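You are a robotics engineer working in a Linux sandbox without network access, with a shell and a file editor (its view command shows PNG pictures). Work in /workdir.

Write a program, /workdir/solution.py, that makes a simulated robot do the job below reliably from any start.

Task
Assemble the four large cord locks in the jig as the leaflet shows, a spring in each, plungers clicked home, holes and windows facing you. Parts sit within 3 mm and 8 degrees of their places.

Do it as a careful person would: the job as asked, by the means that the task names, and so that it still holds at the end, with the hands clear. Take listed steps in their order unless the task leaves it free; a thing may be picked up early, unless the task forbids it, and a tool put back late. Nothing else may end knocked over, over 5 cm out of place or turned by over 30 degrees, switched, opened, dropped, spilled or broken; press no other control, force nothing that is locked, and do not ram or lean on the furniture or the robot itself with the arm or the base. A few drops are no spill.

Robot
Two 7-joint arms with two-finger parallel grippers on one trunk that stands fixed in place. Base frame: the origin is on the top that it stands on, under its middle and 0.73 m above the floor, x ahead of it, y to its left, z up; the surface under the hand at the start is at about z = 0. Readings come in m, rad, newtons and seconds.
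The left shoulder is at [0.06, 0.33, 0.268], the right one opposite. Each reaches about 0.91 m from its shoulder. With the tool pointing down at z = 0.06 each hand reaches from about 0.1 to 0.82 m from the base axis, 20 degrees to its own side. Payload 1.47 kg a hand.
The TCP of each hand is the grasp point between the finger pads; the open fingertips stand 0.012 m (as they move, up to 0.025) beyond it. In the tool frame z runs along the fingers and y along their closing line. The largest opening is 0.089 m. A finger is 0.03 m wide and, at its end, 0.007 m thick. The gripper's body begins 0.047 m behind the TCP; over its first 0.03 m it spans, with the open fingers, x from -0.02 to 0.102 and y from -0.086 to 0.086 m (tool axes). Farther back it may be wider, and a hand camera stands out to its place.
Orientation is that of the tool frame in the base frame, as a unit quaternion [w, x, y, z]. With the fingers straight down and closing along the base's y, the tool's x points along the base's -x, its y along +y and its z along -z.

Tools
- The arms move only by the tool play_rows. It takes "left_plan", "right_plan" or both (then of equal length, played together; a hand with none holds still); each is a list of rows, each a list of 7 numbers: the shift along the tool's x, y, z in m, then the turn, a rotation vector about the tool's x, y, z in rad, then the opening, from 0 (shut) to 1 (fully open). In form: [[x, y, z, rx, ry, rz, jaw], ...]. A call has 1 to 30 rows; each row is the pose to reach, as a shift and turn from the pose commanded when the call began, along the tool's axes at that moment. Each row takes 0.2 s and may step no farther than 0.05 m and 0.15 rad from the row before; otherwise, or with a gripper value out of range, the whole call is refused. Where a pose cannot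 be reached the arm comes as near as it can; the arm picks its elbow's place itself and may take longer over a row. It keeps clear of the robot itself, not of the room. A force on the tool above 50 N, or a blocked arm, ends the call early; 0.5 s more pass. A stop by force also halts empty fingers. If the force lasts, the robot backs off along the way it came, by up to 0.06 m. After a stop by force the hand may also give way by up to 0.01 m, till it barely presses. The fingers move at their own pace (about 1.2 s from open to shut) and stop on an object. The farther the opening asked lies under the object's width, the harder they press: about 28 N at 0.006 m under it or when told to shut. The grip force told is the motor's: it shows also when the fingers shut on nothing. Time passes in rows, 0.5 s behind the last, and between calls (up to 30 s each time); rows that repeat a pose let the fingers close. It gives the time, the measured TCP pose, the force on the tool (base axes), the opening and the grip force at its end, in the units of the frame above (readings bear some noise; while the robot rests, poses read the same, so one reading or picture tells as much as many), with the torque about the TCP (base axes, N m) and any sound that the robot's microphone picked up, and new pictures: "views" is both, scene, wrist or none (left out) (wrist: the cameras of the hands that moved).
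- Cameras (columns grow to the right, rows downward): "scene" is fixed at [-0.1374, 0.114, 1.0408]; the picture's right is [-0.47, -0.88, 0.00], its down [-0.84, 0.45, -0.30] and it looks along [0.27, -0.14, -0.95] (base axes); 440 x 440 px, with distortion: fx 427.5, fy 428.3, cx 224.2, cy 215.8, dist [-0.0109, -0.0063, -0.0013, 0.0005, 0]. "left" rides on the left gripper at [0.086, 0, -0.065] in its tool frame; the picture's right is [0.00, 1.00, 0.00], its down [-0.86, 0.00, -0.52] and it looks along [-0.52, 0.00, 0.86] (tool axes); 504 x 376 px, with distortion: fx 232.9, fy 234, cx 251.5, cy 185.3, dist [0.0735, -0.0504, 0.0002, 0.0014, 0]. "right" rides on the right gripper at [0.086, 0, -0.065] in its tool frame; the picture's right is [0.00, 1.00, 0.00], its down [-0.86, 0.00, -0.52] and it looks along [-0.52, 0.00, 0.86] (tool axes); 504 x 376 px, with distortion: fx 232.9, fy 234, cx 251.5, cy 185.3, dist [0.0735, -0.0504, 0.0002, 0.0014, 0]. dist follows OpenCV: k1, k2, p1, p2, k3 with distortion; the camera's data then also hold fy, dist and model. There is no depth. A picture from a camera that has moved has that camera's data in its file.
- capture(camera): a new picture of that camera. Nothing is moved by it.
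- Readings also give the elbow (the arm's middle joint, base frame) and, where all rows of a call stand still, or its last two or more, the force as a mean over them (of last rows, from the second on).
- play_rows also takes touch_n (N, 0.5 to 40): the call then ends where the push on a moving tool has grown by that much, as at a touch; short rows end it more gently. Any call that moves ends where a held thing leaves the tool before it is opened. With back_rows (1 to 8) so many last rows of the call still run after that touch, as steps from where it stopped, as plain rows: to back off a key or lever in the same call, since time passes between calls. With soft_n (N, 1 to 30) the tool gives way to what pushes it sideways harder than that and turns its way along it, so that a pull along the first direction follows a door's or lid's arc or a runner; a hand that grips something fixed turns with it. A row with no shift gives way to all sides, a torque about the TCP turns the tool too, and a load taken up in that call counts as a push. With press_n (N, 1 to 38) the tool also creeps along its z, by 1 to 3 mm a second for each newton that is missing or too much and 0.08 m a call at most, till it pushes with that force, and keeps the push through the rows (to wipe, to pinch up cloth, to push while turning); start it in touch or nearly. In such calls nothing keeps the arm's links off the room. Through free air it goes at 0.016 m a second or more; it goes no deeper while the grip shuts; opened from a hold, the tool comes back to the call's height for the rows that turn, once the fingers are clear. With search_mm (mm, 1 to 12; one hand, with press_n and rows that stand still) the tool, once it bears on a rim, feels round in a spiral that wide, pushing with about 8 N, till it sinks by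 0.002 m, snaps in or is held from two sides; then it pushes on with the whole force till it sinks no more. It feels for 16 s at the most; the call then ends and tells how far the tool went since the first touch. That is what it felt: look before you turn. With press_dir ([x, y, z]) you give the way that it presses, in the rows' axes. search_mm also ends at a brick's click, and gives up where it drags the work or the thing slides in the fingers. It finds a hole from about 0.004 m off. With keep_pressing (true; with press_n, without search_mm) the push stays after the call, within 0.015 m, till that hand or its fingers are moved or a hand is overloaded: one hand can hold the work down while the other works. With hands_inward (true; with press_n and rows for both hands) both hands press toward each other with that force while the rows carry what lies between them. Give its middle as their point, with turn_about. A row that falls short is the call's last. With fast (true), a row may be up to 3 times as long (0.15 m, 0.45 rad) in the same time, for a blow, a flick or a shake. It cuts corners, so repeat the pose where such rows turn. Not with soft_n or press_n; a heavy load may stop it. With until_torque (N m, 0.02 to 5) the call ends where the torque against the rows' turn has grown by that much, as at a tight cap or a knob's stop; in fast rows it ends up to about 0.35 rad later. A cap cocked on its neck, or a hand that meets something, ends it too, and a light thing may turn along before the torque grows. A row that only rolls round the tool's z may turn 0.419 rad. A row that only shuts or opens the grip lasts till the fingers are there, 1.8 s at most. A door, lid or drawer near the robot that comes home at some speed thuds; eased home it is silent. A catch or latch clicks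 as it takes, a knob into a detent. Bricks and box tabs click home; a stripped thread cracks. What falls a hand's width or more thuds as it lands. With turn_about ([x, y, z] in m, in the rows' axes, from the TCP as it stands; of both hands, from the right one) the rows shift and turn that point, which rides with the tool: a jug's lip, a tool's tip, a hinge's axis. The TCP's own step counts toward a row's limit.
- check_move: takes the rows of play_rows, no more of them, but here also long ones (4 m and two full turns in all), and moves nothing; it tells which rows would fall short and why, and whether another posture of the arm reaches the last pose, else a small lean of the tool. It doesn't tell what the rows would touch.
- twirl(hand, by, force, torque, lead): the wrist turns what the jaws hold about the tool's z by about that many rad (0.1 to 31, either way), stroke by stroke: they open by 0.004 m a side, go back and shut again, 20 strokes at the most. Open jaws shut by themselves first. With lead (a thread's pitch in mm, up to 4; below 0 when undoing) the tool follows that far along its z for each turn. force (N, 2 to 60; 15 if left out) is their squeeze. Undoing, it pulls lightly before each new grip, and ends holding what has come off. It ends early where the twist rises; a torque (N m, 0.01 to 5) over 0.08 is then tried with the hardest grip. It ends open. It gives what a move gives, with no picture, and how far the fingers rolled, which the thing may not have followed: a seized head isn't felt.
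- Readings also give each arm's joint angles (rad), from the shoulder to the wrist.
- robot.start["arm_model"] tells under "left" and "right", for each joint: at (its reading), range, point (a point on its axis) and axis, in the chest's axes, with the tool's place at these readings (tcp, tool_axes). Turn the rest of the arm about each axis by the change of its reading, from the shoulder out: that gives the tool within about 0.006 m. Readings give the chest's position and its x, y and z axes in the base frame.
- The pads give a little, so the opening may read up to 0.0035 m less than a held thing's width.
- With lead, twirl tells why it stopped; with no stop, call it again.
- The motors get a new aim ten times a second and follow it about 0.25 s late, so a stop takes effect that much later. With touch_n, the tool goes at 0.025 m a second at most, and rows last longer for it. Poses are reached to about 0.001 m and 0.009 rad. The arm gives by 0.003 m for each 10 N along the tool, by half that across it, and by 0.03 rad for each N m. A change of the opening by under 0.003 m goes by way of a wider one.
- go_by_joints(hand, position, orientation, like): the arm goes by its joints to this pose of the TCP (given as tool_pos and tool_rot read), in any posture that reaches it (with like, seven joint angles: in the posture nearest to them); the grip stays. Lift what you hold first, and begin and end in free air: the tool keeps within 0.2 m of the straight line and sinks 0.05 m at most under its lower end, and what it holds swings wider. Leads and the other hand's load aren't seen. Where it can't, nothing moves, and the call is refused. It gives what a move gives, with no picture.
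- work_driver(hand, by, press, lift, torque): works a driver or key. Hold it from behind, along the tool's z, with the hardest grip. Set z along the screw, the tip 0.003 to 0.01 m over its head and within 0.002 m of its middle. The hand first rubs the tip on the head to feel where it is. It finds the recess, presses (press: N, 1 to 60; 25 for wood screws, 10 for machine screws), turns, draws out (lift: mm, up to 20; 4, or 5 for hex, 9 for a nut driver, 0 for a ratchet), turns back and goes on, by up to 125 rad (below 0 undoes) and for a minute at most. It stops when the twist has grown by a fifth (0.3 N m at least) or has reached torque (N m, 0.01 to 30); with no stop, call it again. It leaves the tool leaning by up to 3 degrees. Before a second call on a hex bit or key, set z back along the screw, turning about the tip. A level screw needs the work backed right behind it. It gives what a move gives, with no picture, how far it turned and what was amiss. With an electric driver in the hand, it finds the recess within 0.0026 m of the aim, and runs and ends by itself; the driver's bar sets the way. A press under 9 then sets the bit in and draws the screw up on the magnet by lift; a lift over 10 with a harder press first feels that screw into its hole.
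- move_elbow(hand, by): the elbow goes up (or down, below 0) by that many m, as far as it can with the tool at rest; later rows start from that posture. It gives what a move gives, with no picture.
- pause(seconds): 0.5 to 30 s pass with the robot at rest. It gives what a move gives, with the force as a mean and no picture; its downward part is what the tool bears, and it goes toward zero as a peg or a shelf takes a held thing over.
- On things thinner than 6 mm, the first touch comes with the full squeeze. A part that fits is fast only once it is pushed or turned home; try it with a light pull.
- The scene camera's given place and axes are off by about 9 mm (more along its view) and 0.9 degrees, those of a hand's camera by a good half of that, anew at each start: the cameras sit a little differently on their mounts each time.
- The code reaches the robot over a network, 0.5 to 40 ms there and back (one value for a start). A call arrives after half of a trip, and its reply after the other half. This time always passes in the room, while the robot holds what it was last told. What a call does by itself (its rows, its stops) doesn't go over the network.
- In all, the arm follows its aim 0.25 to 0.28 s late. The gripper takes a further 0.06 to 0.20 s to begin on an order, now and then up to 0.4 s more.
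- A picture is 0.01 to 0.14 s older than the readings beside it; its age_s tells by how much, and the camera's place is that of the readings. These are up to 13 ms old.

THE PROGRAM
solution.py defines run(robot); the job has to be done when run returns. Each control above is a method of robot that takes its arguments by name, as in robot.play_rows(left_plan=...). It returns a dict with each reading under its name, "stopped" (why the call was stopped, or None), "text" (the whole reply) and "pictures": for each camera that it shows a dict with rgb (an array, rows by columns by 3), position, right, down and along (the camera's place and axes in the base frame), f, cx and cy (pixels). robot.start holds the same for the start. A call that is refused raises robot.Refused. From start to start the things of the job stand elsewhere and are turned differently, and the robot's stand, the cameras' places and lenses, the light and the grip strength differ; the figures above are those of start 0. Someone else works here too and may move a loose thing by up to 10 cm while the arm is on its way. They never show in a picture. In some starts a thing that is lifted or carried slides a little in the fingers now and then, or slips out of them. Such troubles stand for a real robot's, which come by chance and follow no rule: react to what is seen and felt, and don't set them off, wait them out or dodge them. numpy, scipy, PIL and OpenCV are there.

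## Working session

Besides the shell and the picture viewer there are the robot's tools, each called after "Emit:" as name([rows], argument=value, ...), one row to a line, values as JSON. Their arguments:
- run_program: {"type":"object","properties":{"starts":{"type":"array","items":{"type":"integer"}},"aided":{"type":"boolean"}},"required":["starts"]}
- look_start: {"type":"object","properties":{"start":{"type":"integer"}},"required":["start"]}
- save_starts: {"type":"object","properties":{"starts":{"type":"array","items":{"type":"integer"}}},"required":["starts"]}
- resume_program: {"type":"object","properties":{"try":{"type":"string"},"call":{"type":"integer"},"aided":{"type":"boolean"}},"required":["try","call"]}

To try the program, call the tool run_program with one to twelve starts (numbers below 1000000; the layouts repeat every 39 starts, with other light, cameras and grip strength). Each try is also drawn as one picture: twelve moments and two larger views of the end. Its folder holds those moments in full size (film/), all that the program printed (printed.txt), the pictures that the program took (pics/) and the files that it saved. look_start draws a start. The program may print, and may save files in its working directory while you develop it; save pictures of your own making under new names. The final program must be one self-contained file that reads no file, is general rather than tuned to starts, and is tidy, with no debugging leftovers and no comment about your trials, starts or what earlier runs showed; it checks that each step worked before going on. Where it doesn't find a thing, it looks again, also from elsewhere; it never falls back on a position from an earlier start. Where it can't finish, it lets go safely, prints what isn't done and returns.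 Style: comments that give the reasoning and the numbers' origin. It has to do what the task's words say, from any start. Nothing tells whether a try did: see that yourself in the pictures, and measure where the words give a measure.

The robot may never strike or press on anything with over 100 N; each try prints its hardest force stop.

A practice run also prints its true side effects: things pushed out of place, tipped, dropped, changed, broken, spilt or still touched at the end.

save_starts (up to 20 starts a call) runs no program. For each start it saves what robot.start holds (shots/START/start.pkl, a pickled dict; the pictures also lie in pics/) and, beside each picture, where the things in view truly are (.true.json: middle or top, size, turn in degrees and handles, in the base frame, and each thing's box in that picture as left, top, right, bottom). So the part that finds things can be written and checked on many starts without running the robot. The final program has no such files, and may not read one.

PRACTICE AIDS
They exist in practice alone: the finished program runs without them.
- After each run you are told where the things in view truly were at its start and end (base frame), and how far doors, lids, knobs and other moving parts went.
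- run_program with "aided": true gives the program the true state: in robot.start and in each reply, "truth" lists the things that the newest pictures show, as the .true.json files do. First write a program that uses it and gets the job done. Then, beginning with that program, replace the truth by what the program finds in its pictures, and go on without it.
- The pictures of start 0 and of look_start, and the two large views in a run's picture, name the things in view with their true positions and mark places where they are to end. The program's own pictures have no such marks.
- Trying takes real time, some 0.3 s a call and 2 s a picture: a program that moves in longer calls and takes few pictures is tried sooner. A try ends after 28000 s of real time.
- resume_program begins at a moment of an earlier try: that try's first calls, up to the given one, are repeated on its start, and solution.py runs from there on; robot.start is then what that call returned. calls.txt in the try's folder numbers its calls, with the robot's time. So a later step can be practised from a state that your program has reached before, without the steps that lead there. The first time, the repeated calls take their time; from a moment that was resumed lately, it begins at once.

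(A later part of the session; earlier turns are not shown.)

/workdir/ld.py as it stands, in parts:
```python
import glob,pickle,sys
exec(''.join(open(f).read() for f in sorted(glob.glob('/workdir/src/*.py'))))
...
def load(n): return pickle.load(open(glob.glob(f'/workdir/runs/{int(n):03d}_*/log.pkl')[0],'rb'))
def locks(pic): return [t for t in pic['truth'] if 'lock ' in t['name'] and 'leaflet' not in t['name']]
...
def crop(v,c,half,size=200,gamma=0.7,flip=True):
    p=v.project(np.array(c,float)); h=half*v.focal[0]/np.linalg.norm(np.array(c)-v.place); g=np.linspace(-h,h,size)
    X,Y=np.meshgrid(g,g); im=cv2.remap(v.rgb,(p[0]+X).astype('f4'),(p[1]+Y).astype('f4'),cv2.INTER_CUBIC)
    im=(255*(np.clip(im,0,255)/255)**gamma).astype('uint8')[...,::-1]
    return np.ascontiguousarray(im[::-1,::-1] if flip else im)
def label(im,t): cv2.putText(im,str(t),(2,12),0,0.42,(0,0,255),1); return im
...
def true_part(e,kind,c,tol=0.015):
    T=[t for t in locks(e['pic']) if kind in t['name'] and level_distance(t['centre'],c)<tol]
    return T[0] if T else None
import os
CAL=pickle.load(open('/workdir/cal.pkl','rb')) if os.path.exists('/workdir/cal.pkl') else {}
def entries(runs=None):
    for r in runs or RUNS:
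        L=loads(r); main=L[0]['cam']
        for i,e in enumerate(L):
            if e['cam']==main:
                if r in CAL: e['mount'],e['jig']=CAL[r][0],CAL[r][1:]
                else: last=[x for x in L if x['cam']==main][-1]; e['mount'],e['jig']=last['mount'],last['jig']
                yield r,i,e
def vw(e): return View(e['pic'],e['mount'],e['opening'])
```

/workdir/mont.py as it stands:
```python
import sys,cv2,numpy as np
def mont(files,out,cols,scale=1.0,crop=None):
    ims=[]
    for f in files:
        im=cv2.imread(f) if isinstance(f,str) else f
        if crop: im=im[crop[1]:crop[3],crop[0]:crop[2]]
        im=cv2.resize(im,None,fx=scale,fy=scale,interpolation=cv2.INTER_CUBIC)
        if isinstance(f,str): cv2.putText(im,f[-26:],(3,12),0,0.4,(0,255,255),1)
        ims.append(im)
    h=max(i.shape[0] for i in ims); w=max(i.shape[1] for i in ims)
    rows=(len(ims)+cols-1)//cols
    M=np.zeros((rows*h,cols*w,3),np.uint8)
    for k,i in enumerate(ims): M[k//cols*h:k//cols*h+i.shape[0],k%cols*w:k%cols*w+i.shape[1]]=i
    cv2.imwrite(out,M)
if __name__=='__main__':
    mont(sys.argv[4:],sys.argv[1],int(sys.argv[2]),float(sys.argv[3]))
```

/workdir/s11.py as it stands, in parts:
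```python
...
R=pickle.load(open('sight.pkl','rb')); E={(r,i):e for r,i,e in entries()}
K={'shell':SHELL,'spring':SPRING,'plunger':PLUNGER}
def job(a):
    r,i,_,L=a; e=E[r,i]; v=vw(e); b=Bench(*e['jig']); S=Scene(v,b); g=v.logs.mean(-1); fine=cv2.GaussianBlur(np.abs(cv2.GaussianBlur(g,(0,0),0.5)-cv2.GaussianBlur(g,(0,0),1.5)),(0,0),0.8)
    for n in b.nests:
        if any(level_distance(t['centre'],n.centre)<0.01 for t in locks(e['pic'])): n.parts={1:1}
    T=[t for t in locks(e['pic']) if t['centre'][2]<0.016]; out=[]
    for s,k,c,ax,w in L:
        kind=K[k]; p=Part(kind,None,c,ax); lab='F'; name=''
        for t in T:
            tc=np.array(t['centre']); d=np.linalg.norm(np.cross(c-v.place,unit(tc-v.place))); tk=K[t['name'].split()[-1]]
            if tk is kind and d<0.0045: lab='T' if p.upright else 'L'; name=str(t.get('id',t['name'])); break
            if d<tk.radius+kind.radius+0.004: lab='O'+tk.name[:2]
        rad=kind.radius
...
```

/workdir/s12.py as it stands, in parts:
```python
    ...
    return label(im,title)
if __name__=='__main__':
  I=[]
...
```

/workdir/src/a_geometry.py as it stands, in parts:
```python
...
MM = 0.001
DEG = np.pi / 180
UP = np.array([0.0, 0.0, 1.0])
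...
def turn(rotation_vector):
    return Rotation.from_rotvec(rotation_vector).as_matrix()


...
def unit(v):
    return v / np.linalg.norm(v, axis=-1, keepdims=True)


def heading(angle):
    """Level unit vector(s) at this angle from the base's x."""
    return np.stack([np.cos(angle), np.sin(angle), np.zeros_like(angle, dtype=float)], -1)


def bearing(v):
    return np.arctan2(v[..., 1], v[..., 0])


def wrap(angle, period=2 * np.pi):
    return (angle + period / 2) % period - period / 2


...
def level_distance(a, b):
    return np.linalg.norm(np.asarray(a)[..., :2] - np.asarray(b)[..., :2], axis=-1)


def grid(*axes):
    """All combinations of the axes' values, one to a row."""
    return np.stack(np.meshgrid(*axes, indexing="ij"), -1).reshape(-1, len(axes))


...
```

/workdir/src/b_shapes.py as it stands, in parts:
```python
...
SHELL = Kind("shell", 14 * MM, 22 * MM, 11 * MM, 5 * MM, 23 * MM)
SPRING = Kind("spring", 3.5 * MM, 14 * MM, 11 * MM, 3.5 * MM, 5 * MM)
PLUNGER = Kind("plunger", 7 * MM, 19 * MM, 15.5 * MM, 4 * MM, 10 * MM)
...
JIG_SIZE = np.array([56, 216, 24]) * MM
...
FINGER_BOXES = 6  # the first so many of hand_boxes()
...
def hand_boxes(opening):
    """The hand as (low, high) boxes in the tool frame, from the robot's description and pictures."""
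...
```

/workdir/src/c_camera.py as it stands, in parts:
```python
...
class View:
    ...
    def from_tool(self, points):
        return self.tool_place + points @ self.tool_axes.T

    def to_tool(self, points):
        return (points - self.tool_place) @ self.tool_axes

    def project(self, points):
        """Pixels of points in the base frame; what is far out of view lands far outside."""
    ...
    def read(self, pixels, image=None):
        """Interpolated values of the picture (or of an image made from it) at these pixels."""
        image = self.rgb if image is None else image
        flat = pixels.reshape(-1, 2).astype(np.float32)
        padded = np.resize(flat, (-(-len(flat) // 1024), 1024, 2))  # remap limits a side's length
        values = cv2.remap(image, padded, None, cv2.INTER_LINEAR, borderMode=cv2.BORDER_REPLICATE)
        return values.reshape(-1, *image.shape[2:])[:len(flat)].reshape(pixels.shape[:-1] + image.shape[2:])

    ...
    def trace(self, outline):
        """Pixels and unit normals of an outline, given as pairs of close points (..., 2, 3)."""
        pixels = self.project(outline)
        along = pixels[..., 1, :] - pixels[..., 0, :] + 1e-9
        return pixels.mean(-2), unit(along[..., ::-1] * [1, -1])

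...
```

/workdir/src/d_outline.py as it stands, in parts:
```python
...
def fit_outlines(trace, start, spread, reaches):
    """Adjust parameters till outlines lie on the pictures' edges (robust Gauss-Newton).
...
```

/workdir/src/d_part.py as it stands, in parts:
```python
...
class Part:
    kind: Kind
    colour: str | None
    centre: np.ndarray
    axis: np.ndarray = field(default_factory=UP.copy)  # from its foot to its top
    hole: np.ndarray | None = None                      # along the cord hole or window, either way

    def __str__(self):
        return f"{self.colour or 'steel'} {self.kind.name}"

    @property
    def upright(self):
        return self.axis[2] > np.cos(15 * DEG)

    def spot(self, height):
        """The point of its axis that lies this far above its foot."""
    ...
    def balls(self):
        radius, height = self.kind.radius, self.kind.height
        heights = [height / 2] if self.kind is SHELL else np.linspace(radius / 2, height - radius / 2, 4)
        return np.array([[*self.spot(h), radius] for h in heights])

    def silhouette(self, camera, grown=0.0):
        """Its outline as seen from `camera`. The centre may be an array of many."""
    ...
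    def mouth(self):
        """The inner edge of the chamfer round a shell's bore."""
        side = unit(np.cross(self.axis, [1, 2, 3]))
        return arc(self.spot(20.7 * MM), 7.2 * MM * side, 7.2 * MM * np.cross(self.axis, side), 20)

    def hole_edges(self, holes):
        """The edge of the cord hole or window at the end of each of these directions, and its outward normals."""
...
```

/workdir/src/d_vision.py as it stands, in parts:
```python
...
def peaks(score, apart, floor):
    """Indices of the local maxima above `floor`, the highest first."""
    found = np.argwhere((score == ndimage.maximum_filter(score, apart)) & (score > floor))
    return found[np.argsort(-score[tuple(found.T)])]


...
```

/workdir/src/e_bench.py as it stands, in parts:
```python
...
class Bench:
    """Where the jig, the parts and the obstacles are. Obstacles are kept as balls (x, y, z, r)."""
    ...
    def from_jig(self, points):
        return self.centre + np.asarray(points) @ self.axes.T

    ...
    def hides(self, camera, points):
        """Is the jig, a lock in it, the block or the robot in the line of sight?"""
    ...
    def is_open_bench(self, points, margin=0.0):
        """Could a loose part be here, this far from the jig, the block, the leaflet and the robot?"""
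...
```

```bash
cd /workdir && cat > src/e_see.py <<'EOF'


# ---------------------------------------------------------------- seeing parts

def neighbours(image, scale, step):
    """The image as it is one `step` (m, to the right and down) away; `scale` gives the pixels to a metre."""
    rows, columns = np.indices(scale.shape, np.float32)
    return cv2.remap(image, columns + float(step[0]) * scale, rows + float(step[1]) * scale, cv2.INTER_NEAREST,
                     borderMode=cv2.BORDER_REPLICATE)


def oddness(view, scale):
    """How much each pixel differs from those 3 to 9 mm away, in the direction where it differs least.

    Plain ground, soft shadows and straight edges all go on unchanged in some direction; small things do not.
    """
    sharp, soft = (cv2.GaussianBlur(view.logs, (0, 0), blur) for blur in (0.6, 0.9))
    leeway = cv2.morphologyEx(soft, cv2.MORPH_GRADIENT, np.ones((3, 3))) / 4  # for pixels right on an edge
    ground, thirds = np.dstack([soft, leeway.mean(-1)]), np.full(3, 1 / 3, np.float32)
    least = np.inf
    for way in heading(np.arange(16) * np.pi / 8):
        others = [neighbours(ground, scale, far * way) for far in (3 * MM, 6 * MM, 9 * MM)]
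        differences = (np.abs(sharp - other[..., :3]) @ thirds - other[..., 3] for other in others)
        least = np.minimum(least, sum(np.maximum(difference, 0) for difference in differences) / 3)
    return np.sqrt(cv2.GaussianBlur(least, (0, 0), 0.8))


class Scene:
    """A hand camera's view of the bench, prepared for finding the loose parts in it."""

    RANGE = 0.3  # farther off, a spring is under 6 pixels wide

    def __init__(self, view, bench):
        self.view, self.bench = view, bench
        drop = -view.rays(np.dstack(np.indices((view.height, view.width))[::-1]))[..., 2]
        self.scale = (view.focal[0] * np.maximum(drop, 0.05) / (view.place[2] - 7 * MM)).astype(np.float32)
        self.odd = oddness(view, self.scale)
        sharp, soft = (cv2.GaussianBlur(view.logs.mean(-1), (0, 0), blur) for blur in (0.5, 1.5))
        self.grain = cv2.GaussianBlur(np.abs(sharp - soft), (0, 0), 0.8) + 0.002
        # `clear` is 0 where the fingers or the top of the jig would hide a loose part.
        clear, slices = np.ones_like(self.odd), np.linspace(-0.5, 0.5, 9)  # slices, as the lens bends long edges
        solids = [view.from_tool(grid(*box.T)) for box in hand_boxes(view.opening)[:FINGER_BOXES]]
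        solids += [bench.from_jig(grid([-0.5, 0.5], pair, [1]) * JIG_SIZE) for pair in zip(slices, slices[1:])]
        for corners in solids:
            if ((corners - view.place) @ view.axes[:, 2] > 0.01).all():
                cv2.fillConvexPoly(clear, cv2.convexHull(view.project(corners).round().astype(np.int32)), 0)
        self.clear = cv2.erode(clear, np.ones((3, 3)), borderValue=0)

    def pixel_size(self, point):
        return np.linalg.norm(point - self.view.place, axis=-1).mean() / self.view.focal[0]

    def ring(self, part, grown):
        return self.view.project(part.silhouette(self.view.place, grown).mean(-2))

    def mean(self, values, pixels, least=1e-3):
        """The mean over the pixels that are not hidden, of which there should be the share `least`."""
        shown = self.view.read(pixels, self.clear)
        return (values * shown).mean(-1) / np.maximum(shown.mean(-1), least)

    def support(self, outline):
        pixels, normals = self.view.trace(outline)
        return self.mean(self.view.support(pixels, normals, 1.4), pixels, 0.7)

    def fit(self, part):
        """How well the part explains the picture, at each of its centres: 0 is not at all, 1 is very well."""
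        if part.kind is not SPRING:
            return self.support(part.silhouette(self.view.place))

        def level(grown, least):
            pixels = self.ring(part, grown)
            return self.mean(self.view.read(pixels, self.odd), pixels, least)

        # A spring has no clean edge: it is an odd patch on plain ground.
        inside = 0.7 * level(-0.7 * MM, 0.7) + 0.3 * level(-2.3 * MM, 0.7)
        return 2 * (inside - level(0.7 * MM + 2 * self.pixel_size(part.centre), 1e-3)) / (inside + 0.05)

    def slide(self, part, through, reach):
        """Where, near the line of sight through a point, the part fits best at its own height: (fit, part)."""
        camera, pixel = self.view.place, self.pixel_size(through)
        coarse = max(2 * pixel, reach / 6)
        for reach, step in ((reach, coarse), (0.7 * coarse, 0.23 * coarse)):
            sight = unit(through - camera)
            side, span = unit(np.cross(sight, UP) + 1e-9), np.arange(-reach, reach + step / 2, step)
            rays = through - camera + grid(span, span) @ [side, np.cross(sight, side)]
            centres = camera + rays * (part.centre[2] - camera[2]) / np.minimum(rays[:, 2:], -1e-6)
            scores = self.fit(replace(part, centre=centres))
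            through = centres[np.argmax(scores)]
        return scores.max(), replace(part, centre=through)

    def rate(self, part, fit):
        """Give the part its colour and its belief. The weights are logistic fits to labelled pictures."""
        view = self.view
        inner = np.concatenate([self.ring(part, -share * part.kind.radius) for share in (0.2, 0.4, 0.6)])
        outer = self.ring(part, 5 * MM)
        inner, outer = (pixels[view.read(pixels, self.clear) > 0.5] for pixels in (inner, outer))
        if min(len(inner) / 3, len(outer)) < 10 or not self.bench.is_open_bench(part.centre, part.kind.radius - 3 * MM):
            return replace(part, belief=-np.inf)
        (red, green, blue), ground = np.median(view.read(inner, view.logs), axis=0), view.read(outer, view.logs)
        odd = np.percentile(view.read(inner, self.odd), 25)
        off_hue = abs(red - green - 0.55 * (green - blue))  # grey, beige and wood all lie on this line
        lighter = green - np.median(ground[:, 1])
        if part.kind is not SPRING:
            colour = "beige" if red - blue + COLOUR[0] * lighter > COLOUR[1] else "black"
            return replace(part, colour=colour, belief=28 * fit + 55 * odd - 22 * off_hue - 22)
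        # Steel wire is finely striped, a little bluer than any ground, and makes it about 30 % darker.
        stripes = np.log(np.percentile(view.read(inner, self.grain), 30) / np.percentile(view.read(outer, self.grain), 70))
        redder = np.clip(red - green - np.percentile(ground[:, 0] - ground[:, 1], 20), -0.08, 0.08)
        return replace(part, belief=2.5 * stripes - 45 * redder - 15 * abs(lighter + 0.3) - 13 * off_hue + 23 * odd - 4.5)

    def best(self, kind, point, reach):
        """The likeliest part of this kind near `point`, standing or lying."""
        fit, part = self.slide(Part(kind, None, kind.height / 2 * UP), point, reach)
        if kind is not SHELL and fit > 0.25:
            lying = [Part(kind, None, kind.radius * UP, heading(yaw)) for yaw in np.arange(0, 180, 22.5) * DEG]
            other_fit, other = max((self.slide(one, part.centre, 4 * MM) for one in lying), key=lambda one: one[0])
            if other_fit > fit + LYING:  # one that lies along the line of sight looks much like one that stands
                fit, part = other_fit, other
        return self.rate(part, fit)

    def identify(self, point):
        """The likeliest part of any kind near `point`. Shells go first: a bore has a plunger's outline."""
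        shell = self.best(SHELL, point, 15 * MM)
        if shell.belief > 1:
            return shell
        return max(shell, self.best(PLUNGER, point, 10 * MM), self.best(SPRING, point, 7 * MM), key=lambda part: part.belief)

    def within_range(self, points):
        sight = points - self.view.place
        return ((np.linalg.norm(sight, axis=-1) < self.RANGE) & (unit(sight)[..., 2] < -0.3)
                & ~self.bench.hides(self.view.place, points))

    def shows(self, part):
        """Would the whole of this part be in sight?"""
        return self.within_range(part.centre) and self.view.read(self.ring(part, 0), self.clear).mean() > 0.85

    def covers(self, part, point):
        """Does this point fall on the part in the picture?"""
        sight = unit(point - self.view.place)
        return (np.linalg.norm(np.cross(part.balls()[:, :3] - point, sight), axis=1) < part.kind.radius + 4 * MM).any()

    def candidates(self):
        """Points of the open bench, at a part's height, where something stands out; the plainest first."""
        view, near = self.view, np.clip(np.log2(self.scale / 900) / 1.5, 0, 1)
        odd = sum(share * cv2.GaussianBlur(self.odd * self.clear, (0, 0), blur) for share, blur in ((1 - near, 2), (near, 6)))
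        ridge = np.max([neighbours(odd, self.scale, 12 * MM * way) + neighbours(odd, self.scale, -12 * MM * way)
                        for way in heading(np.arange(12) * np.pi / 12)], axis=0) / 2
        rays = view.rays(peaks((odd - ridge) * self.clear, 11, 0.05)[:, ::-1])
        points = view.place + rays * (7 * MM - view.place[2]) / np.minimum(rays[:, 2:], -1e-6)
        return points[self.within_range(points) & self.bench.is_open_bench(points)]

    def parts(self):
        """All that may be a part."""
        found = []
        for point in self.candidates()[:30]:
            if not any(part.belief > 0 and self.covers(part, point) for part in found):
                found.append(self.identify(point))
        found.sort(key=lambda part: -part.belief - 100 * (part.kind is SHELL and part.belief > 1))
        kept = []
        for part in found:
            if part.belief > -4 and not any(self.covers(other, part.centre) for other in kept):
                kept.append(part)
        return [part for part in kept if self.shows(part)]


COLOUR = (0.25, 0.1)
LYING = 0.1
EOF
python - <<'EOF'
s=open('/workdir/src/d_part.py').read()
s=s.replace("either way\n","either way\n    belief: float = 0.0                                 # log-odds that it is really there\n",1)
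open('/workdir/src/d_part.py','w').write(s)
s=open('/workdir/ld.py').read()
s+='''
K={'shell':SHELL,'spring':SPRING,'plunger':PLUNGER}
def bn(e):
    b=Bench(*e['jig'])
    for n in b.nests:
        if any(level_distance(t['centre'],n.centre)<0.01 for t in locks(e['pic'])): n.parts={1:1}
    return b
def pmap(f,items):
    import multiprocessing as mp
    cv2.setNumThreads(1)
    with mp.Pool(2) as p: return p.map(f,items,chunksize=4)
'''
s=s.replace("import glob,pickle,sys","import os\nos.environ['OMP_NUM_THREADS']=os.environ['OPENBLAS_NUM_THREADS']='1'\nimport glob,pickle,sys,time")
open('/workdir/ld.py','w').write(s)
EOF
cat > s6.py <<'EOF'
from ld import *
def job(a):
    r,i,e=a; v=vw(e); t=time.time(); S=Scene(v,bn(e)); P=S.parts(); dt=time.time()-t; rows=[]; used=set()
    for t in locks(e['pic']):
        c=np.array(t['centre']); k=K[t['name'].split()[-1]]; tp=Part(k,None,c)
        if c[2]>0.016: continue
        m=[p for p in P if S.covers(tp,p.centre)]; used|=set(map(id,m))
        if S.shows(tp) or m:
            p=max(m,key=lambda p:p.belief) if m else None; f=None
            if p and k is not SPRING:
                inner=np.concatenate([S.ring(p,-s*p.kind.radius) for s in(.2,.4,.6)]); f=np.r_[np.median(v.read(inner,v.logs),axis=0),np.median(v.read(S.ring(p,.005),v.logs),axis=0),np.percentile(v.read(inner,v.logs),75,axis=0)]
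            rows.append(dict(r=r,i=i,k=k.name,c=c,d=np.linalg.norm(c-v.place),p=p and (p.kind.name,p.colour,p.centre,p.axis,p.belief),f=f,tilt=t['tilt'],tag=e['tag']))
    return rows,[(r,i,p.kind.name,p.centre,p.belief) for p in P if id(p) not in used],dt
E=[(r,i,e) for r,i,e in entries() if not e['held'] and any(k in e['tag'] for k in('locate','somewhere','inspect','pick'))][::int(sys.argv[1])]
R=pmap(job,E); pickle.dump(R,open('sight.pkl','wb'))
EOF
cat > s7.py <<'EOF'
from ld import *
from collections import Counter
R=pickle.load(open('sight.pkl','rb')); rows=sum([x[0] for x in R],[]); FP=sum([x[1] for x in R],[]); print(len(R),'pics',np.mean([x[2] for x in R]))
for k in K:
    Q=[x for x in rows if x['k']==k]
    print(k,len(Q),dict(Counter('none' if not x['p'] else x['p'][0] if x['p'][0]!=k else ('lying' if x['p'][3][2]<.5 else 'weak' if x['p'][4]<0 else 'ok') for x in Q)),
      'err',np.percentile([level_distance(x['c'],x['p'][2])*1000 for x in Q if x['p'] and x['p'][0]==k],[50,90,99]).round(1),'FP>',[(f,sum(int(x[4]>f) for x in FP if x[2]==k)) for f in(-4,-2,0,2)])
E={(r,i):e for r,i,e in entries()}
B=[x for x in rows if not x['p'] or x['p'][0]!=x['k'] or x['p'][3][2]<.5]; B.sort(key=lambda x:x['d'])
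mont([label(crop(vw(E[x['r'],x['i']]),x['c'],0.03,140,0.8),f"{x['r'][-2:]} {x['i']} {x['d']*1000:.0f} "+(f"{x['p'][0][:2]}{'UL'[int(x['p'][3][2]<.5)]}{x['p'][4]:.0f}" if x['p'] else '')) for x in B[:48]],'v/a.png',12)
# colour
for k in('shell','plunger'):
    Q=[x for x in rows if x['k']==k and x['p'] and x['p'][0]==k]; X=np.array([x['f'] for x in Q])
    y=np.array([np.median([q['f'][0]-q['f'][2]+.25*(q['f'][1]-q['f'][4]) for q in Q if q['r']==x['r'] and level_distance(q['c'],x['c'])<.003])>.1 for x in Q])
    for nm,z in(('rb',X[:,0]-X[:,2]),('.15',X[:,0]-X[:,2]+.15*(X[:,1]-X[:,4])),('.25',X[:,0]-X[:,2]+.25*(X[:,1]-X[:,4])),('.4',X[:,0]-X[:,2]+.4*(X[:,1]-X[:,4])),('hi.25',X[:,6]-X[:,8]+.25*(X[:,7]-X[:,4]))):
        print(k,nm,'black top',np.sort(z[~y])[-4:].round(2),'beige low',np.sort(z[y])[:4].round(2))
EOF
time python s6.py 1; python s7.py
```

```text
449 pics 2.2031945890201494
shell 160 {'ok': 140, 'plunger': 10, 'weak': 4, 'spring': 3, 'none': 3} err [1.5 2.8 4. ] FP> [(-4, 2), (-2, 0), (0, 0), (2, 0)]
spring 225 {'ok': 193, 'weak': 13, 'none': 12, 'lying': 7} err [1.4 3.  6.1] FP> [(-4, 252), (-2, 83), (0, 13), (2, 3)]
plunger 305 {'ok': 282, 'spring': 5, 'none': 7, 'lying': 2, 'weak': 9} err [1.3 2.3 8. ] FP> [(-4, 22), (-2, 7), (0, 2), (2, 0)]
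shell rb black top [0.19 0.19 0.2  0.2 ] beige low [0.29 0.32 0.34 0.34]
shell .15 black top [0.05 0.06 0.07 0.08] beige low [0.18 0.22 0.23 0.23]
shell .25 black top [-0.03 -0.02 -0.01 -0.01] beige low [0.1  0.15 0.16 0.16]
shell .4 black top [-0.14 -0.14 -0.13 -0.13] beige low [-0.01  0.02  0.05  0.06]
shell hi.25 black top [-0.03 -0.02 -0.02  0.  ] beige low [0.22 0.23 0.25 0.28]
plunger rb black top [0.13 0.14 0.14 0.15] beige low [-0.    0.18  0.21  0.22]
plunger .15 black top [0.   0.   0.   0.01] beige low [-0.08  0.1   0.11  0.12]
plunger .25 black top [-0.09 -0.08 -0.08 -0.08] beige low [-0.13  0.03  0.04  0.05]
plunger .4 black top [-0.2  -0.19 -0.16 -0.15] beige low [-0.2  -0.12 -0.06 -0.06]
plunger hi.25 black top [-0.03 -0.02 -0.02 -0.02] beige low [-0.13 -0.04 -0.03  0.  ]
real	8m25.253s
user	14m35.821s
sys	0m33.316s
```

View /workdir/v/a.png

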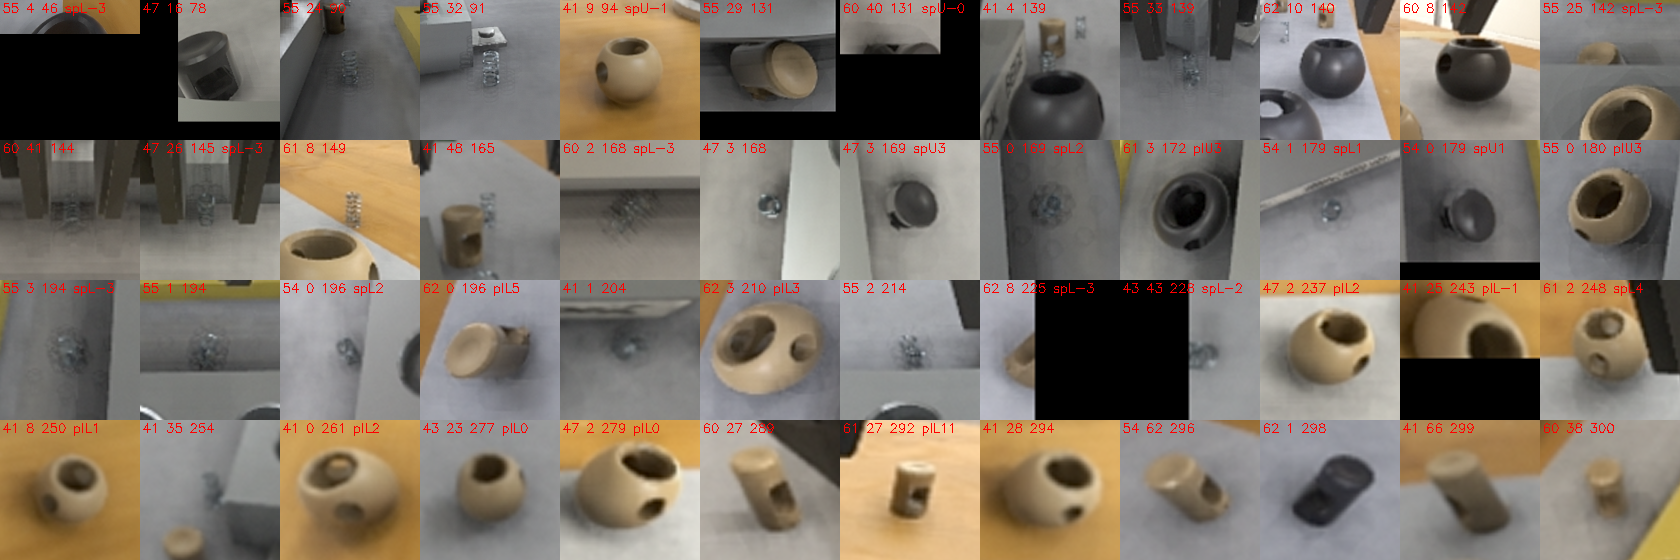

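```bash
cd /workdir && python - <<'EOF'
s=open('src/e_see.py').read()
s=s.replace('''            colour = "beige" if red - blue + COLOUR[0] * lighter > COLOUR[1] else "black"
            return replace(part, colour=colour, belief=28 * fit + 55 * odd - 22 * off_hue - 22)''','''            bore = 8 * max(self.support(part.mouth()) - 0.25, 0) if part.kind is SHELL else 0
            colour = "beige" if red - blue + 0.2 * lighter > 0.05 else "black"
            return replace(part, colour=colour, belief=28 * fit + 55 * odd - 22 * off_hue + bore - 22)''')
s=s.replace("COLOUR = (0.25, 0.1)\n","")
a=s.index('    def identify('); b=s.index('    def within_range')
s=s[:a]+'''    def identify(self, point):
        """The likeliest part of any kind near `point`. The larger goes first, since bits of it look like the smaller."""
        tried = []
        for kind in (SHELL, PLUNGER, SPRING):
            tried.append(self.best(kind, point, 0.8 * kind.radius + 4 * MM))
            if tried[-1].belief > 0.5:
                break
        return max(tried, key=lambda part: part.belief)

    def refined(self, part):
        """The part with its outline fitted to a fraction of a pixel."""
        if part.kind is SPRING:
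            return part
        with_bore = part.kind is SHELL and self.support(part.mouth()) > 0.35

        def moved(x):
            return replace(part, centre=part.centre + [*x[:2], 0], axis=turn(x[2] * UP) @ part.axis)

        def outline(x):
            return np.concatenate([moved(x).silhouette(self.view.place)] + [moved(x).mouth()] * with_bore)

        shown = self.view.read(self.view.trace(outline(np.zeros(3)))[0], self.clear) > 0.5
        return moved(fit_outlines(lambda x: [(self.view, *self.view.trace(outline(x)[shown]))],
                                  np.zeros(3), [2 * MM, 2 * MM, 15 * DEG], (2, 1.5, 1.5)))

    def hole_fits(self, part, holes):
        """How well the picture draws the hole or window at the near end of each of these directions."""
        holes = holes * np.sign(holes @ (self.view.place - part.centre) + 1e-9)[:, None]
        edges, outward = part.hole_edges(holes)
        facing = np.clip(outward @ unit(self.view.place - part.centre) / 0.3, 0, 1)
        pixels, normals = self.view.trace(edges)
        return self.mean(facing * sum(self.view.support(pixels, normals, blur) for blur in BLURS) / len(BLURS), pixels, 0.7)

'''+s[b:]
s=s.replace("found.sort(key=lambda part: -part.belief - 100 * (part.kind is SHELL and part.belief > 1))","found.sort(key=lambda part: -part.kind.radius * 1e4 * (part.belief > 0.5) - part.belief)")
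s+="BLURS=(0.7,1.4)\n"
open('src/e_see.py','w').write(s)
EOF
cat > s15.py <<'EOF'
from ld import *
def job(a):
    r,i,e=a; k=K[e['part'][0]]; t=true_part(e,k.name,e['part'][2])
    if t is None or t['tilt']>5: return None
    v=vw(e); S=Scene(v,bn(e)); c=np.array(t['centre']); p=S.best(k,c+[.002,-.002,0],0.008); q=S.refined(p)
    return dict(r=r,i=i,k=k.name,c=c,yaw=(t['yaw']+90)*DEG,p=(q.colour,q.centre,q.axis,q.belief),hover='pick' in e['tag'],cam=v.place,clear=S.clear.astype('uint8'))
E=[(r,i,e) for r,i,e in entries() if not e['held'] and e['part'] and any(k in e['tag'] for k in('inspect','pick'))]
R=[x for x in pmap(job,E) if x]; pickle.dump(R,open('meas.pkl','wb'))
for k in K:
  for h in(0,1):
    Q=[x for x in R if x['k']==k and x['hover']==h]; D=np.array([(x['p'][1]-x['c'])@turn(bearing(x['c']-x['cam'])*UP) for x in Q])*1000
    print(k,'hover' if h else 'inspect',len(Q),'belief',np.sort([x['p'][3] for x in Q])[:6].round(1),'lying',[(x['r'][-2:],x['i']) for x in Q if x['p'][2][2]<.5],'err mean',D.mean(0).round(1),'sd',D.std(0).round(1),'max',np.abs(D).max(0).round(1))
print([(x['r'][-2:],x['i'],x['k'],round(float(x['p'][3]),1)) for x in R if x['p'][3]<-1])
EOF
python s15.py
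cat > s16.py <<'EOF'
from ld import *
R=pickle.load(open('meas.pkl','rb')); E={(r,i):e for r,i,e in entries()}
def prep(x):
    S=Scene.__new__(Scene); S.view=vw(E[x['r'],x['i']]); S.clear=x['clear'].astype('f4'); return S
Q=[(x,prep(x)) for x in R if x['k']!='spring' and x['p'][2][2]>.5]
def ev(kind):
    out=[]
    for x,S in Q:
        if x['k']!=kind: continue
        p=Part(K[kind],None,x['p'][1]); a=bearing(x['cam']-p.centre); ys=a+np.arange(-90,90,1)*DEG
        s=S.hole_fits(p,heading(ys)); s2=S.hole_fits(replace(p,axis=-UP),heading(ys)); w=np.maximum(s-0.8*s.max(),0)*(np.abs(ys-ys[s.argmax()])<12*DEG)
        y=(w@ys)/w.sum() if w.sum()>0 else 0
        out.append((x['hover'],wrap(x['yaw']-a,np.pi)/DEG,wrap(y-x['yaw'],np.pi)/DEG,s.max(),s2.max(),int(x['r'][-2:]),x['i']))
    return np.array(out)
if __name__=='__main__':
  for kind in('shell','plunger'):
    O=ev(kind)
    for h in(0,1):
        for lo,hi in((0,25),(25,45),(45,65),(65,91)):
            o=O[(O[:,0]==h)&(np.abs(O[:,1])>=lo)&(np.abs(O[:,1])<hi)]
            if len(o): print(kind,h,lo,len(o),'|err|',np.percentile(np.abs(o[:,2]),[50,80,100]).round(1),'bias',np.median(o[:,2]*np.sign(o[:,1])).round(1),'score',np.percentile(o[:,3],[0,20,50]).round(2),'flip',np.percentile(o[:,4],[50,100]).round(2),'margin',(o[:,3]-o[:,4]).min().round(2))
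EOF
python s16.py
```

```text
multiprocessing.pool.RemoteTraceback: 
"""
Traceback (most recent call last):
  File "/workdir/s15.py", line 5, in job
    v=vw(e); S=Scene(v,bn(e)); c=np.array(t['centre']); p=S.best(k,c+[.002,-.002,0],0.008); q=S.refined(p)
                                                                                              ~~~~~~~~~^^^
  File "<string>", line 756, in refined
  File "<string>", line 754, in outline
TypeError: can't multiply sequence by non-int of type 'numpy.bool'
"""

The above exception was the direct cause of the following exception:

Traceback (most recent call last):
  File "/workdir/s15.py", line 8, in <module>
    R=[x for x in pmap(job,E) if x]; pickle.dump(R,open('meas.pkl','wb'))
                  ~~~~^^^^^^^
  File "/workdir/ld.py", line 41, in pmap
    with mp.Pool(2) as p: return p.map(f,items,chunksize=4)
                                 ~~~~~^^^^^^^^^^^^^^^^^^^^^
TypeError: can't multiply sequence by non-int of type 'numpy.bool'
Traceback (most recent call last):
  File "/workdir/s16.py", line 2, in <module>
    R=pickle.load(open('meas.pkl','rb')); E={(r,i):e for r,i,e in entries()}
                  ~~~~^^^^^^^^^^^^^^^^^
FileNotFoundError: [Errno 2] No such file or directory: 'meas.pkl'
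```

```bash
cd /workdir && sed -i 's/\[moved(x).mouth()\] \* with_bore)/([moved(x).mouth()] if with_bore else []))/' src/e_see.py && python s15.py 2>&1 | tail -12 && python s16.py 2>&1 | tail -20
```

```text
shell inspect 41 belief [-0.1  0.3  1.6  2.9  3.2  3.2] lying [] err mean [ 1.9  0.1 -0. ] sd [1.2 0.8 0. ] max [6.3 1.8 0. ]
shell hover 38 belief [4.9 5.  5.7 7.7 8.7 9.3] lying [] err mean [ 0.8  0.1 -0. ] sd [1.  0.6 0. ] max [2.7 1.7 0. ]
spring inspect 25 belief [-4.4 -1.6 -0.2 -0.2  2.9  2.9] lying [('55', 32)] err mean [-1.3 -0.  -0.1] sd [2.8 0.9 0.7] max [8.2 1.5 3.5]
spring hover 21 belief [-5.9 -3.5 -1.9 -1.  -0.5  0.5] lying [('47', 26), ('41', 49), ('55', 25), ('55', 33)] err mean [-0.3  0.3 -0.7] sd [2.5 1.6 1.4] max [8.4 4.6 3.5]
plunger inspect 38 belief [-0.9  2.6  3.8  5.   5.6  6.4] lying [] err mean [ 1.3  0.3 -0.5] sd [0.9 0.7 0. ] max [3.  1.8 0.5]
plunger hover 17 belief [1.2 6.4 6.4 7.2 7.3 7.6] lying [] err mean [-0.   0.3 -0.5] sd [0.8 0.8 0. ] max [1.8 1.7 0.5]
[('47', 26, 'spring', -3.5), ('41', 49, 'spring', -5.9), ('55', 24, 'spring', -1.6), ('55', 32, 'spring', -4.4), ('55', 37, 'spring', -1.9)]
shell 0 0 15 |err| [0.6 0.8 1.7] bias 0.5 score [0.39 0.64 0.74] flip [0.36 0.43] margin 0.07
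shell 0 25 9 |err| [ 1.2 35.3 87.5] bias 1.2 score [0.28 0.47 0.69] flip [0.31 0.39] margin 0.01
shell 0 45 4 |err| [2.4 2.7 2.9] bias 2.4 score [0.75 0.76 0.77] flip [0.37 0.4 ] margin 0.35
shell 0 65 13 |err| [ 5.6 16.8 38.2] bias 5.6 score [0.32 0.34 0.37] flip [0.35 0.38] margin -0.01
shell 1 0 33 |err| [ 0.5  1.1 53.2] bias -0.1 score [0.35 0.58 0.67] flip [0.35 0.4 ] margin -0.05
shell 1 25 2 |err| [1.6 1.9 2.1] bias -0.5 score [0.75 0.75 0.76] flip [0.34 0.38] margin 0.37
shell 1 45 3 |err| [0.8 1.6 2.1] bias 0.8 score [0.6  0.62 0.65] flip [0.31 0.36] margin 0.24
plunger 0 0 27 |err| [ 3.   5.7 28.2] bias 0.3 score [0.37 0.51 0.57] flip [0.27 0.4 ] margin 0.06
plunger 0 25 2 |err| [1.8 2.4 2.8] bias -1.0 score [0.47 0.5  0.53] flip [0.31 0.33] margin 0.18
plunger 0 45 3 |err| [ 4.5 21.9 33.4] bias 2.2 score [0.31 0.33 0.36] flip [0.3 0.3] margin 0.01
plunger 0 65 6 |err| [14.9 17.1 22.5] bias 14.9 score [0.18 0.22 0.26] flip [0.31 0.37] margin -0.17
plunger 1 0 17 |err| [ 1.6  3.6 77. ] bias -0.3 score [0.28 0.44 0.62] flip [0.27 0.33] margin 0.02
```

```bash
cd /workdir && cat > s17.py <<'EOF'
from ld import *
R=pickle.load(open('meas.pkl','rb')); E={(r,i):e for r,i,e in entries()}
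def show(v,c,half,outs,size=170,img=None,gamma=.75):
    p=v.project(np.array(c,float)); h=half*v.focal[0]/np.linalg.norm(np.array(c)-v.place); g=np.linspace(-h,h,size); X,Y=np.meshgrid(g,g)
    im=cv2.remap(v.rgb if img is None else np.dstack([img]*3),(p[0]+X).astype('f4'),(p[1]+Y).astype('f4'),cv2.INTER_CUBIC); im=np.ascontiguousarray((255*(np.clip(im,0,255)/255)**gamma).astype('uint8')[...,::-1])
    for o,col in outs:
        for q in ((v.project(o.mean(-2)).reshape(-1,2)-p+h)/(2*h)*(size-1)).round().astype(int): cv2.circle(im,tuple(q),1,col,-1)
    return np.ascontiguousarray(im[::-1,::-1])
if __name__=='__main__':
  I=[]
  for x in R:
    if x['k']=='spring':
        v=vw(E[x['r'],x['i']]); I.append(label(show(v,x['c'],0.018,[(Part(SPRING,None,x['p'][1],x['p'][2]).silhouette(v.place),(0,0,255))]),f"{x['r'][-2:]} {x['i']} b{x['p'][3]:.0f}"))
  mont(I,'v/a.png',12)
EOF
python s17.py
```

```text
(no output)
```

View /workdir/v/a.png

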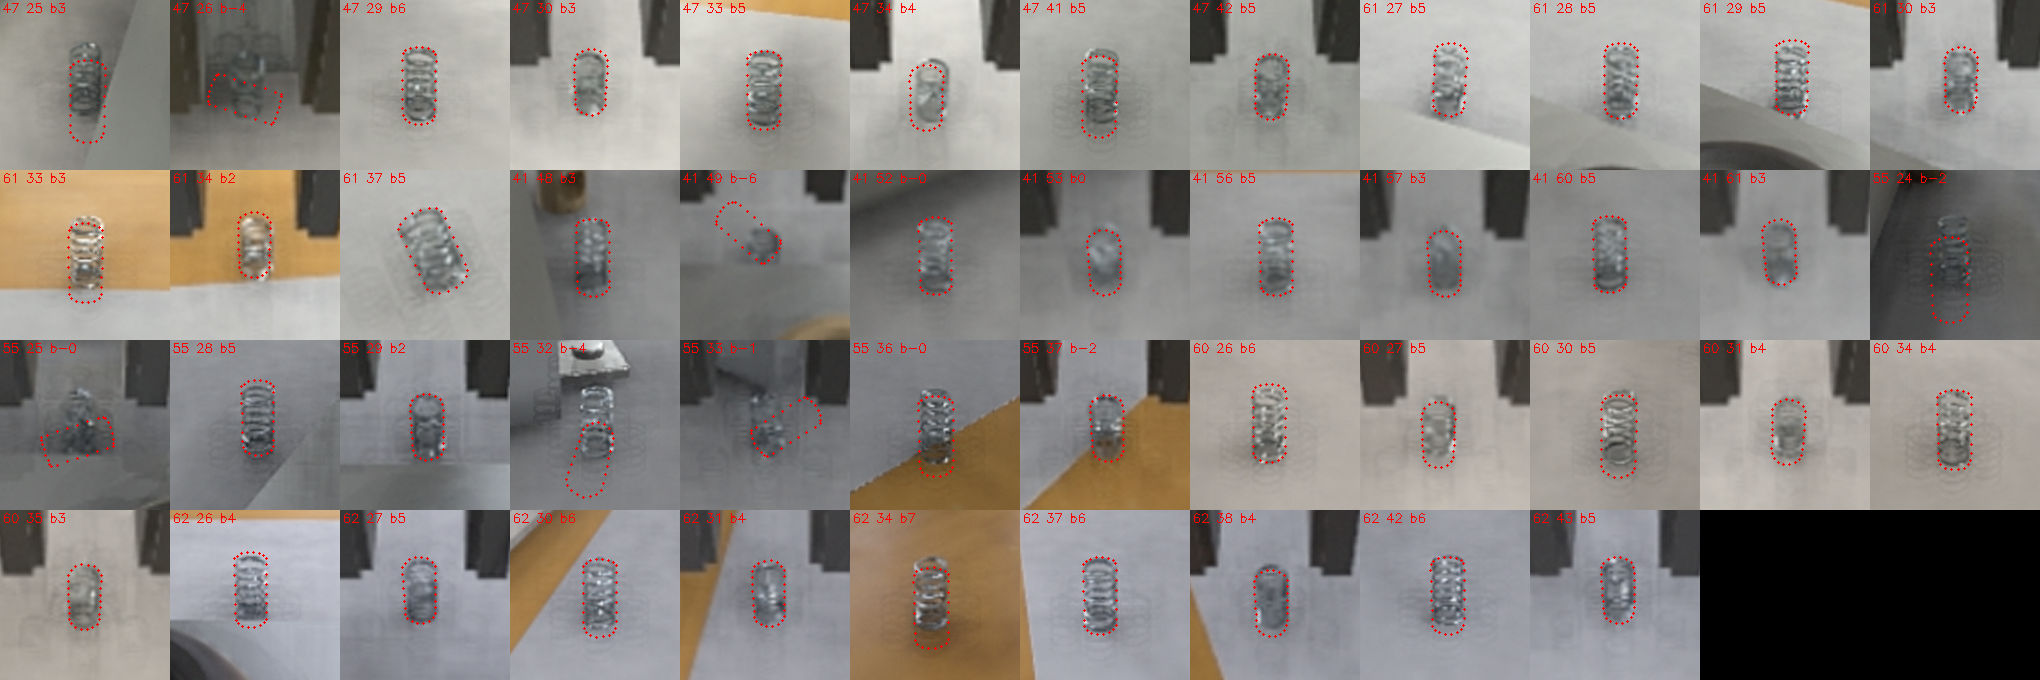

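```bash
cd /workdir && cat > s18.py <<'EOF'
from s17 import *
I=[]
for kind,n in(('spring',18),('plunger',12),('shell',6)):
    J=[]
    for r,i,e in entries():
        if e['held'] and 'bring_over' in e['tag'] and e['part'][0]==kind:
            v=vw(e); c=v.from_tool(e['held'][0]); t=true_part(e,kind,c,0.008)
            T=[t for t in locks(e['pic']) if kind in t['name'] and np.linalg.norm(np.array(t['centre'])-c)<0.008]
            if T: J.append(label(show(v,c,0.026 if kind!='shell' else .034,[],210),f"{r[-2:]} {i} {(v.to_tool(np.array(T[0]['centre']))*1000).round(1)} t{T[0]['tilt']}"))
    I+=[J[k] for k in np.linspace(0,len(J)-1,n).astype(int)]
mont(I,'v/a.png',9)
EOF
python s18.py
```

```text
(no output)
```

View /workdir/v/a.png

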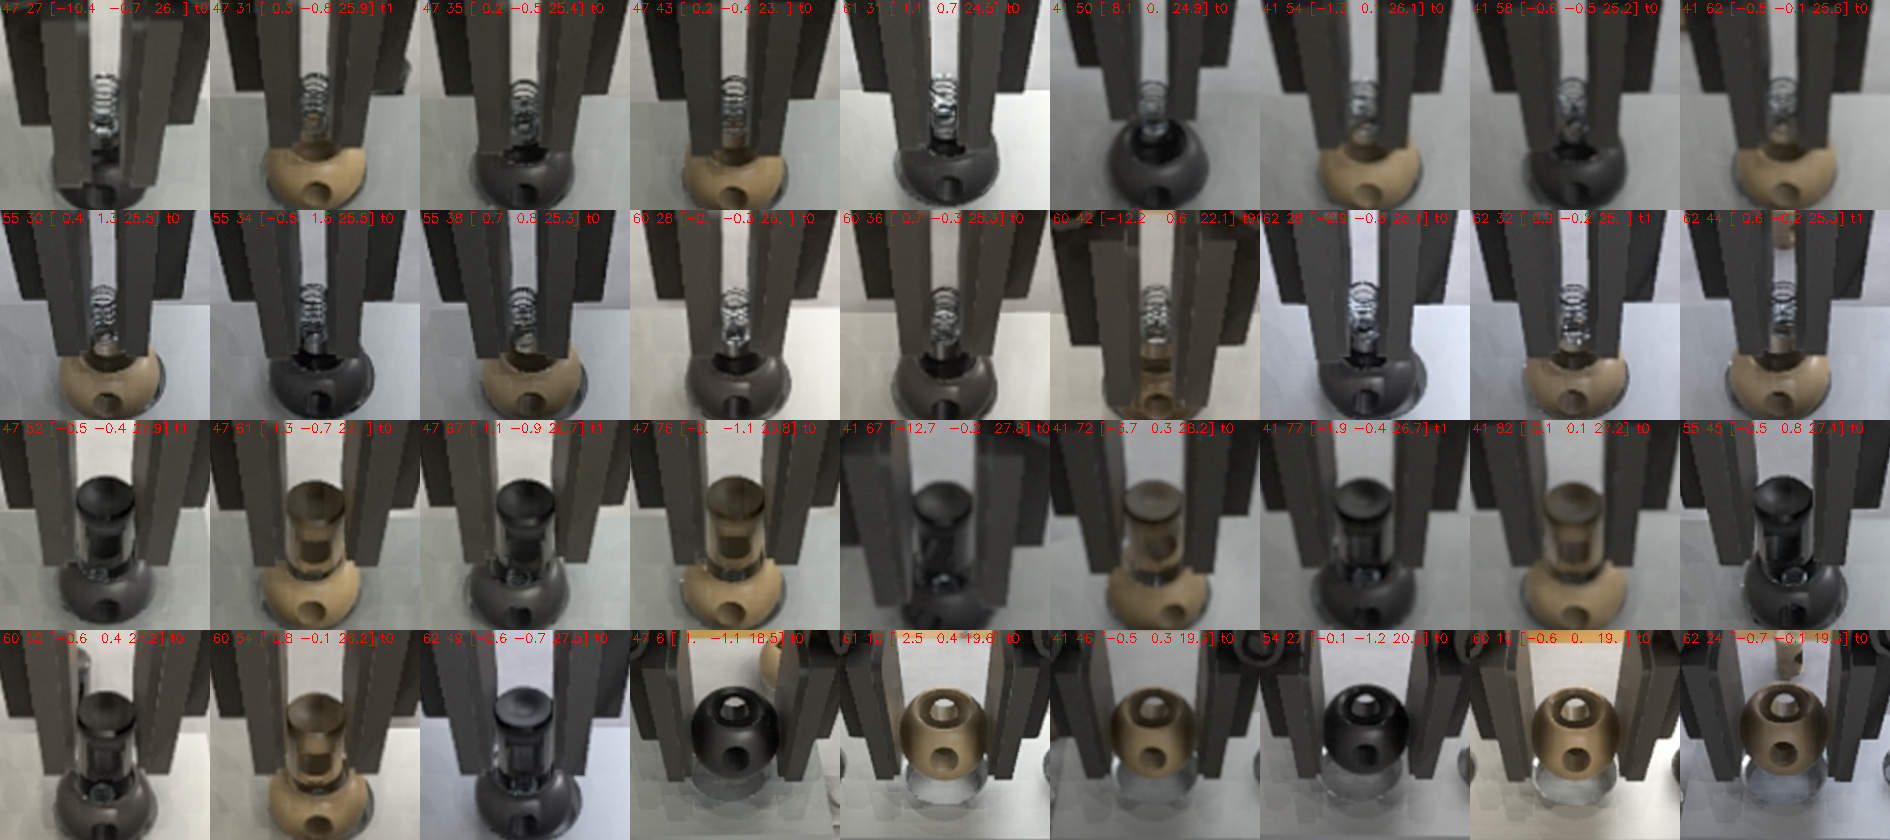

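```bash
cd /workdir && cat > s19.py <<'EOF'
from ld import *
Q=[]
for r,i,e in entries():
    if e['part'] and e['part'][0]=='spring' and any(k in e['tag'] for k in('inspect','pick','bring_over')):
        v=vw(e); c=v.from_tool(e['held'][0]) if e['held'] else e['part'][2]
        T=[t for t in locks(e['pic']) if 'spring' in t['name'] and np.linalg.norm(np.array(t['centre'])-c)<0.008 and t['tilt']<5]
        if T: Q.append((r[-2:],i,2 if e['held'] else int('pick' in e['tag']),np.array(T[0]['centre']),Scene(v,bn(e))))
def G(a,s): return cv2.GaussianBlur(a,(0,0),s)
for r,i,m,c,S in Q:
    v=S.view; g=v.logs.mean(-1); L=G(v.logs,0.6); dy,dx=np.gradient(L,axis=(0,1))
    ch=v.logs[...,0]-v.logs[...,2]
    S.im=dict(odd=S.odd,grain=np.sqrt(S.grain),lgrain=np.log(S.grain+.004)/10,grad=np.sqrt(G(np.sqrt((dx**2+dy**2).mean(-1)),.8)),mix=(S.odd+np.sqrt(S.grain))/2,
       cor=np.sqrt(np.sqrt(np.maximum(cv2.cornerMinEigenVal(G(g,.5),3),0))))
    if m==2: S.clear=np.ones_like(S.clear)
def run(name,we,gi,go,wc=.3):
    err=[[],[],[]]
    for r,i,m,c,S in Q:
        v=S.view; a=bearing(c-v.place); sh=grid(np.arange(-9,9.1,.5),np.arange(-3,3.1,.4),[0])*MM; p=Part(SPRING,None,c+sh@turn(a*UP).T); px=S.pixel_size(c)
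        def lv(g,l): x=S.ring(p,g); return S.mean(v.read(x,S.im[name]),x,l)
        ins=(1-wc)*lv(gi*MM,.7)+wc*lv(-2.3*MM,.7); s=2*(ins-lv(go*MM+2*px,1e-3))/(np.abs(ins).max()+.05)+we*S.support(p.silhouette(v.place))
        err[m].append(sh[s.argmax()][:2]*1000)
    return ' | '.join(f"{np.median(np.array(E)[:,0]):.1f} p75 {np.percentile(np.abs(np.array(E)[:,0]),75):.1f} mx {np.abs(np.array(E)[:,0]).max():.1f} y {np.abs(np.array(E)[:,1]).max():.1f}" for E in err)
for name in('odd','grain','grad','mix','cor'):
    for we in(0,1,2): print(name,we,run(name,we,-.7,.7))
print('edge',run('odd',100,-.7,.7))
EOF
python s19.py
```

```text
odd 0 -0.5 p75 2.0 mx 8.0 y 1.4 | 0.0 p75 1.0 mx 3.5 y 2.2 | -2.0 p75 5.0 mx 9.0 y 1.4
odd 1 0.0 p75 1.5 mx 3.5 y 1.4 | -0.5 p75 1.0 mx 2.0 y 2.2 | -1.5 p75 3.0 mx 8.5 y 1.0
odd 2 0.0 p75 1.5 mx 4.0 y 1.4 | -0.5 p75 1.0 mx 2.0 y 1.4 | 1.0 p75 6.5 mx 9.0 y 1.4
grain 0 0.0 p75 1.5 mx 2.5 y 1.4 | 0.0 p75 1.5 mx 2.0 y 1.4 | -0.5 p75 4.0 mx 9.0 y 2.6
grain 1 0.0 p75 1.0 mx 3.5 y 1.8 | -0.5 p75 1.0 mx 2.0 y 1.4 | 3.5 p75 7.0 mx 9.0 y 1.8
grain 2 0.0 p75 1.0 mx 3.5 y 1.8 | -0.5 p75 1.0 mx 2.0 y 1.4 | 6.5 p75 7.5 mx 9.0 y 1.8
grad 0 -0.5 p75 2.0 mx 2.5 y 1.8 | -0.5 p75 1.5 mx 4.5 y 1.4 | -0.5 p75 3.0 mx 9.0 y 3.0
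grad 1 0.0 p75 1.5 mx 3.0 y 1.4 | -0.5 p75 1.5 mx 2.0 y 1.4 | -0.5 p75 5.0 mx 9.0 y 1.4
grad 2 0.0 p75 1.0 mx 3.5 y 1.4 | -0.5 p75 1.0 mx 2.0 y 1.4 | 1.5 p75 6.5 mx 9.0 y 1.4
mix 0 0.0 p75 2.0 mx 3.0 y 1.4 | -0.5 p75 1.0 mx 2.5 y 1.4 | -1.5 p75 3.0 mx 9.0 y 1.4
mix 1 0.0 p75 1.0 mx 3.5 y 1.8 | -0.5 p75 1.0 mx 2.0 y 1.4 | -1.0 p75 5.5 mx 9.0 y 1.4
mix 2 0.0 p75 1.0 mx 3.5 y 1.8 | -0.5 p75 1.0 mx 2.0 y 1.4 | 5.0 p75 7.0 mx 9.0 y 1.4
cor 0 0.5 p75 1.5 mx 3.0 y 1.4 | -0.5 p75 2.0 mx 3.5 y 1.4 | 0.5 p75 2.0 mx 4.0 y 1.4
cor 1 0.0 p75 1.0 mx 2.5 y 1.4 | -0.5 p75 1.5 mx 2.0 y 1.4 | 0.0 p75 3.0 mx 5.0 y 1.0
cor 2 0.0 p75 1.0 mx 2.5 y 1.4 | -0.5 p75 1.0 mx 2.0 y 1.4 | 1.0 p75 5.0 mx 9.0 y 1.4
edge 0.0 p75 1.0 mx 4.0 y 1.8 | -1.0 p75 1.0 mx 2.5 y 3.0 | 7.0 p75 8.5 mx 9.0 y 1.4
```

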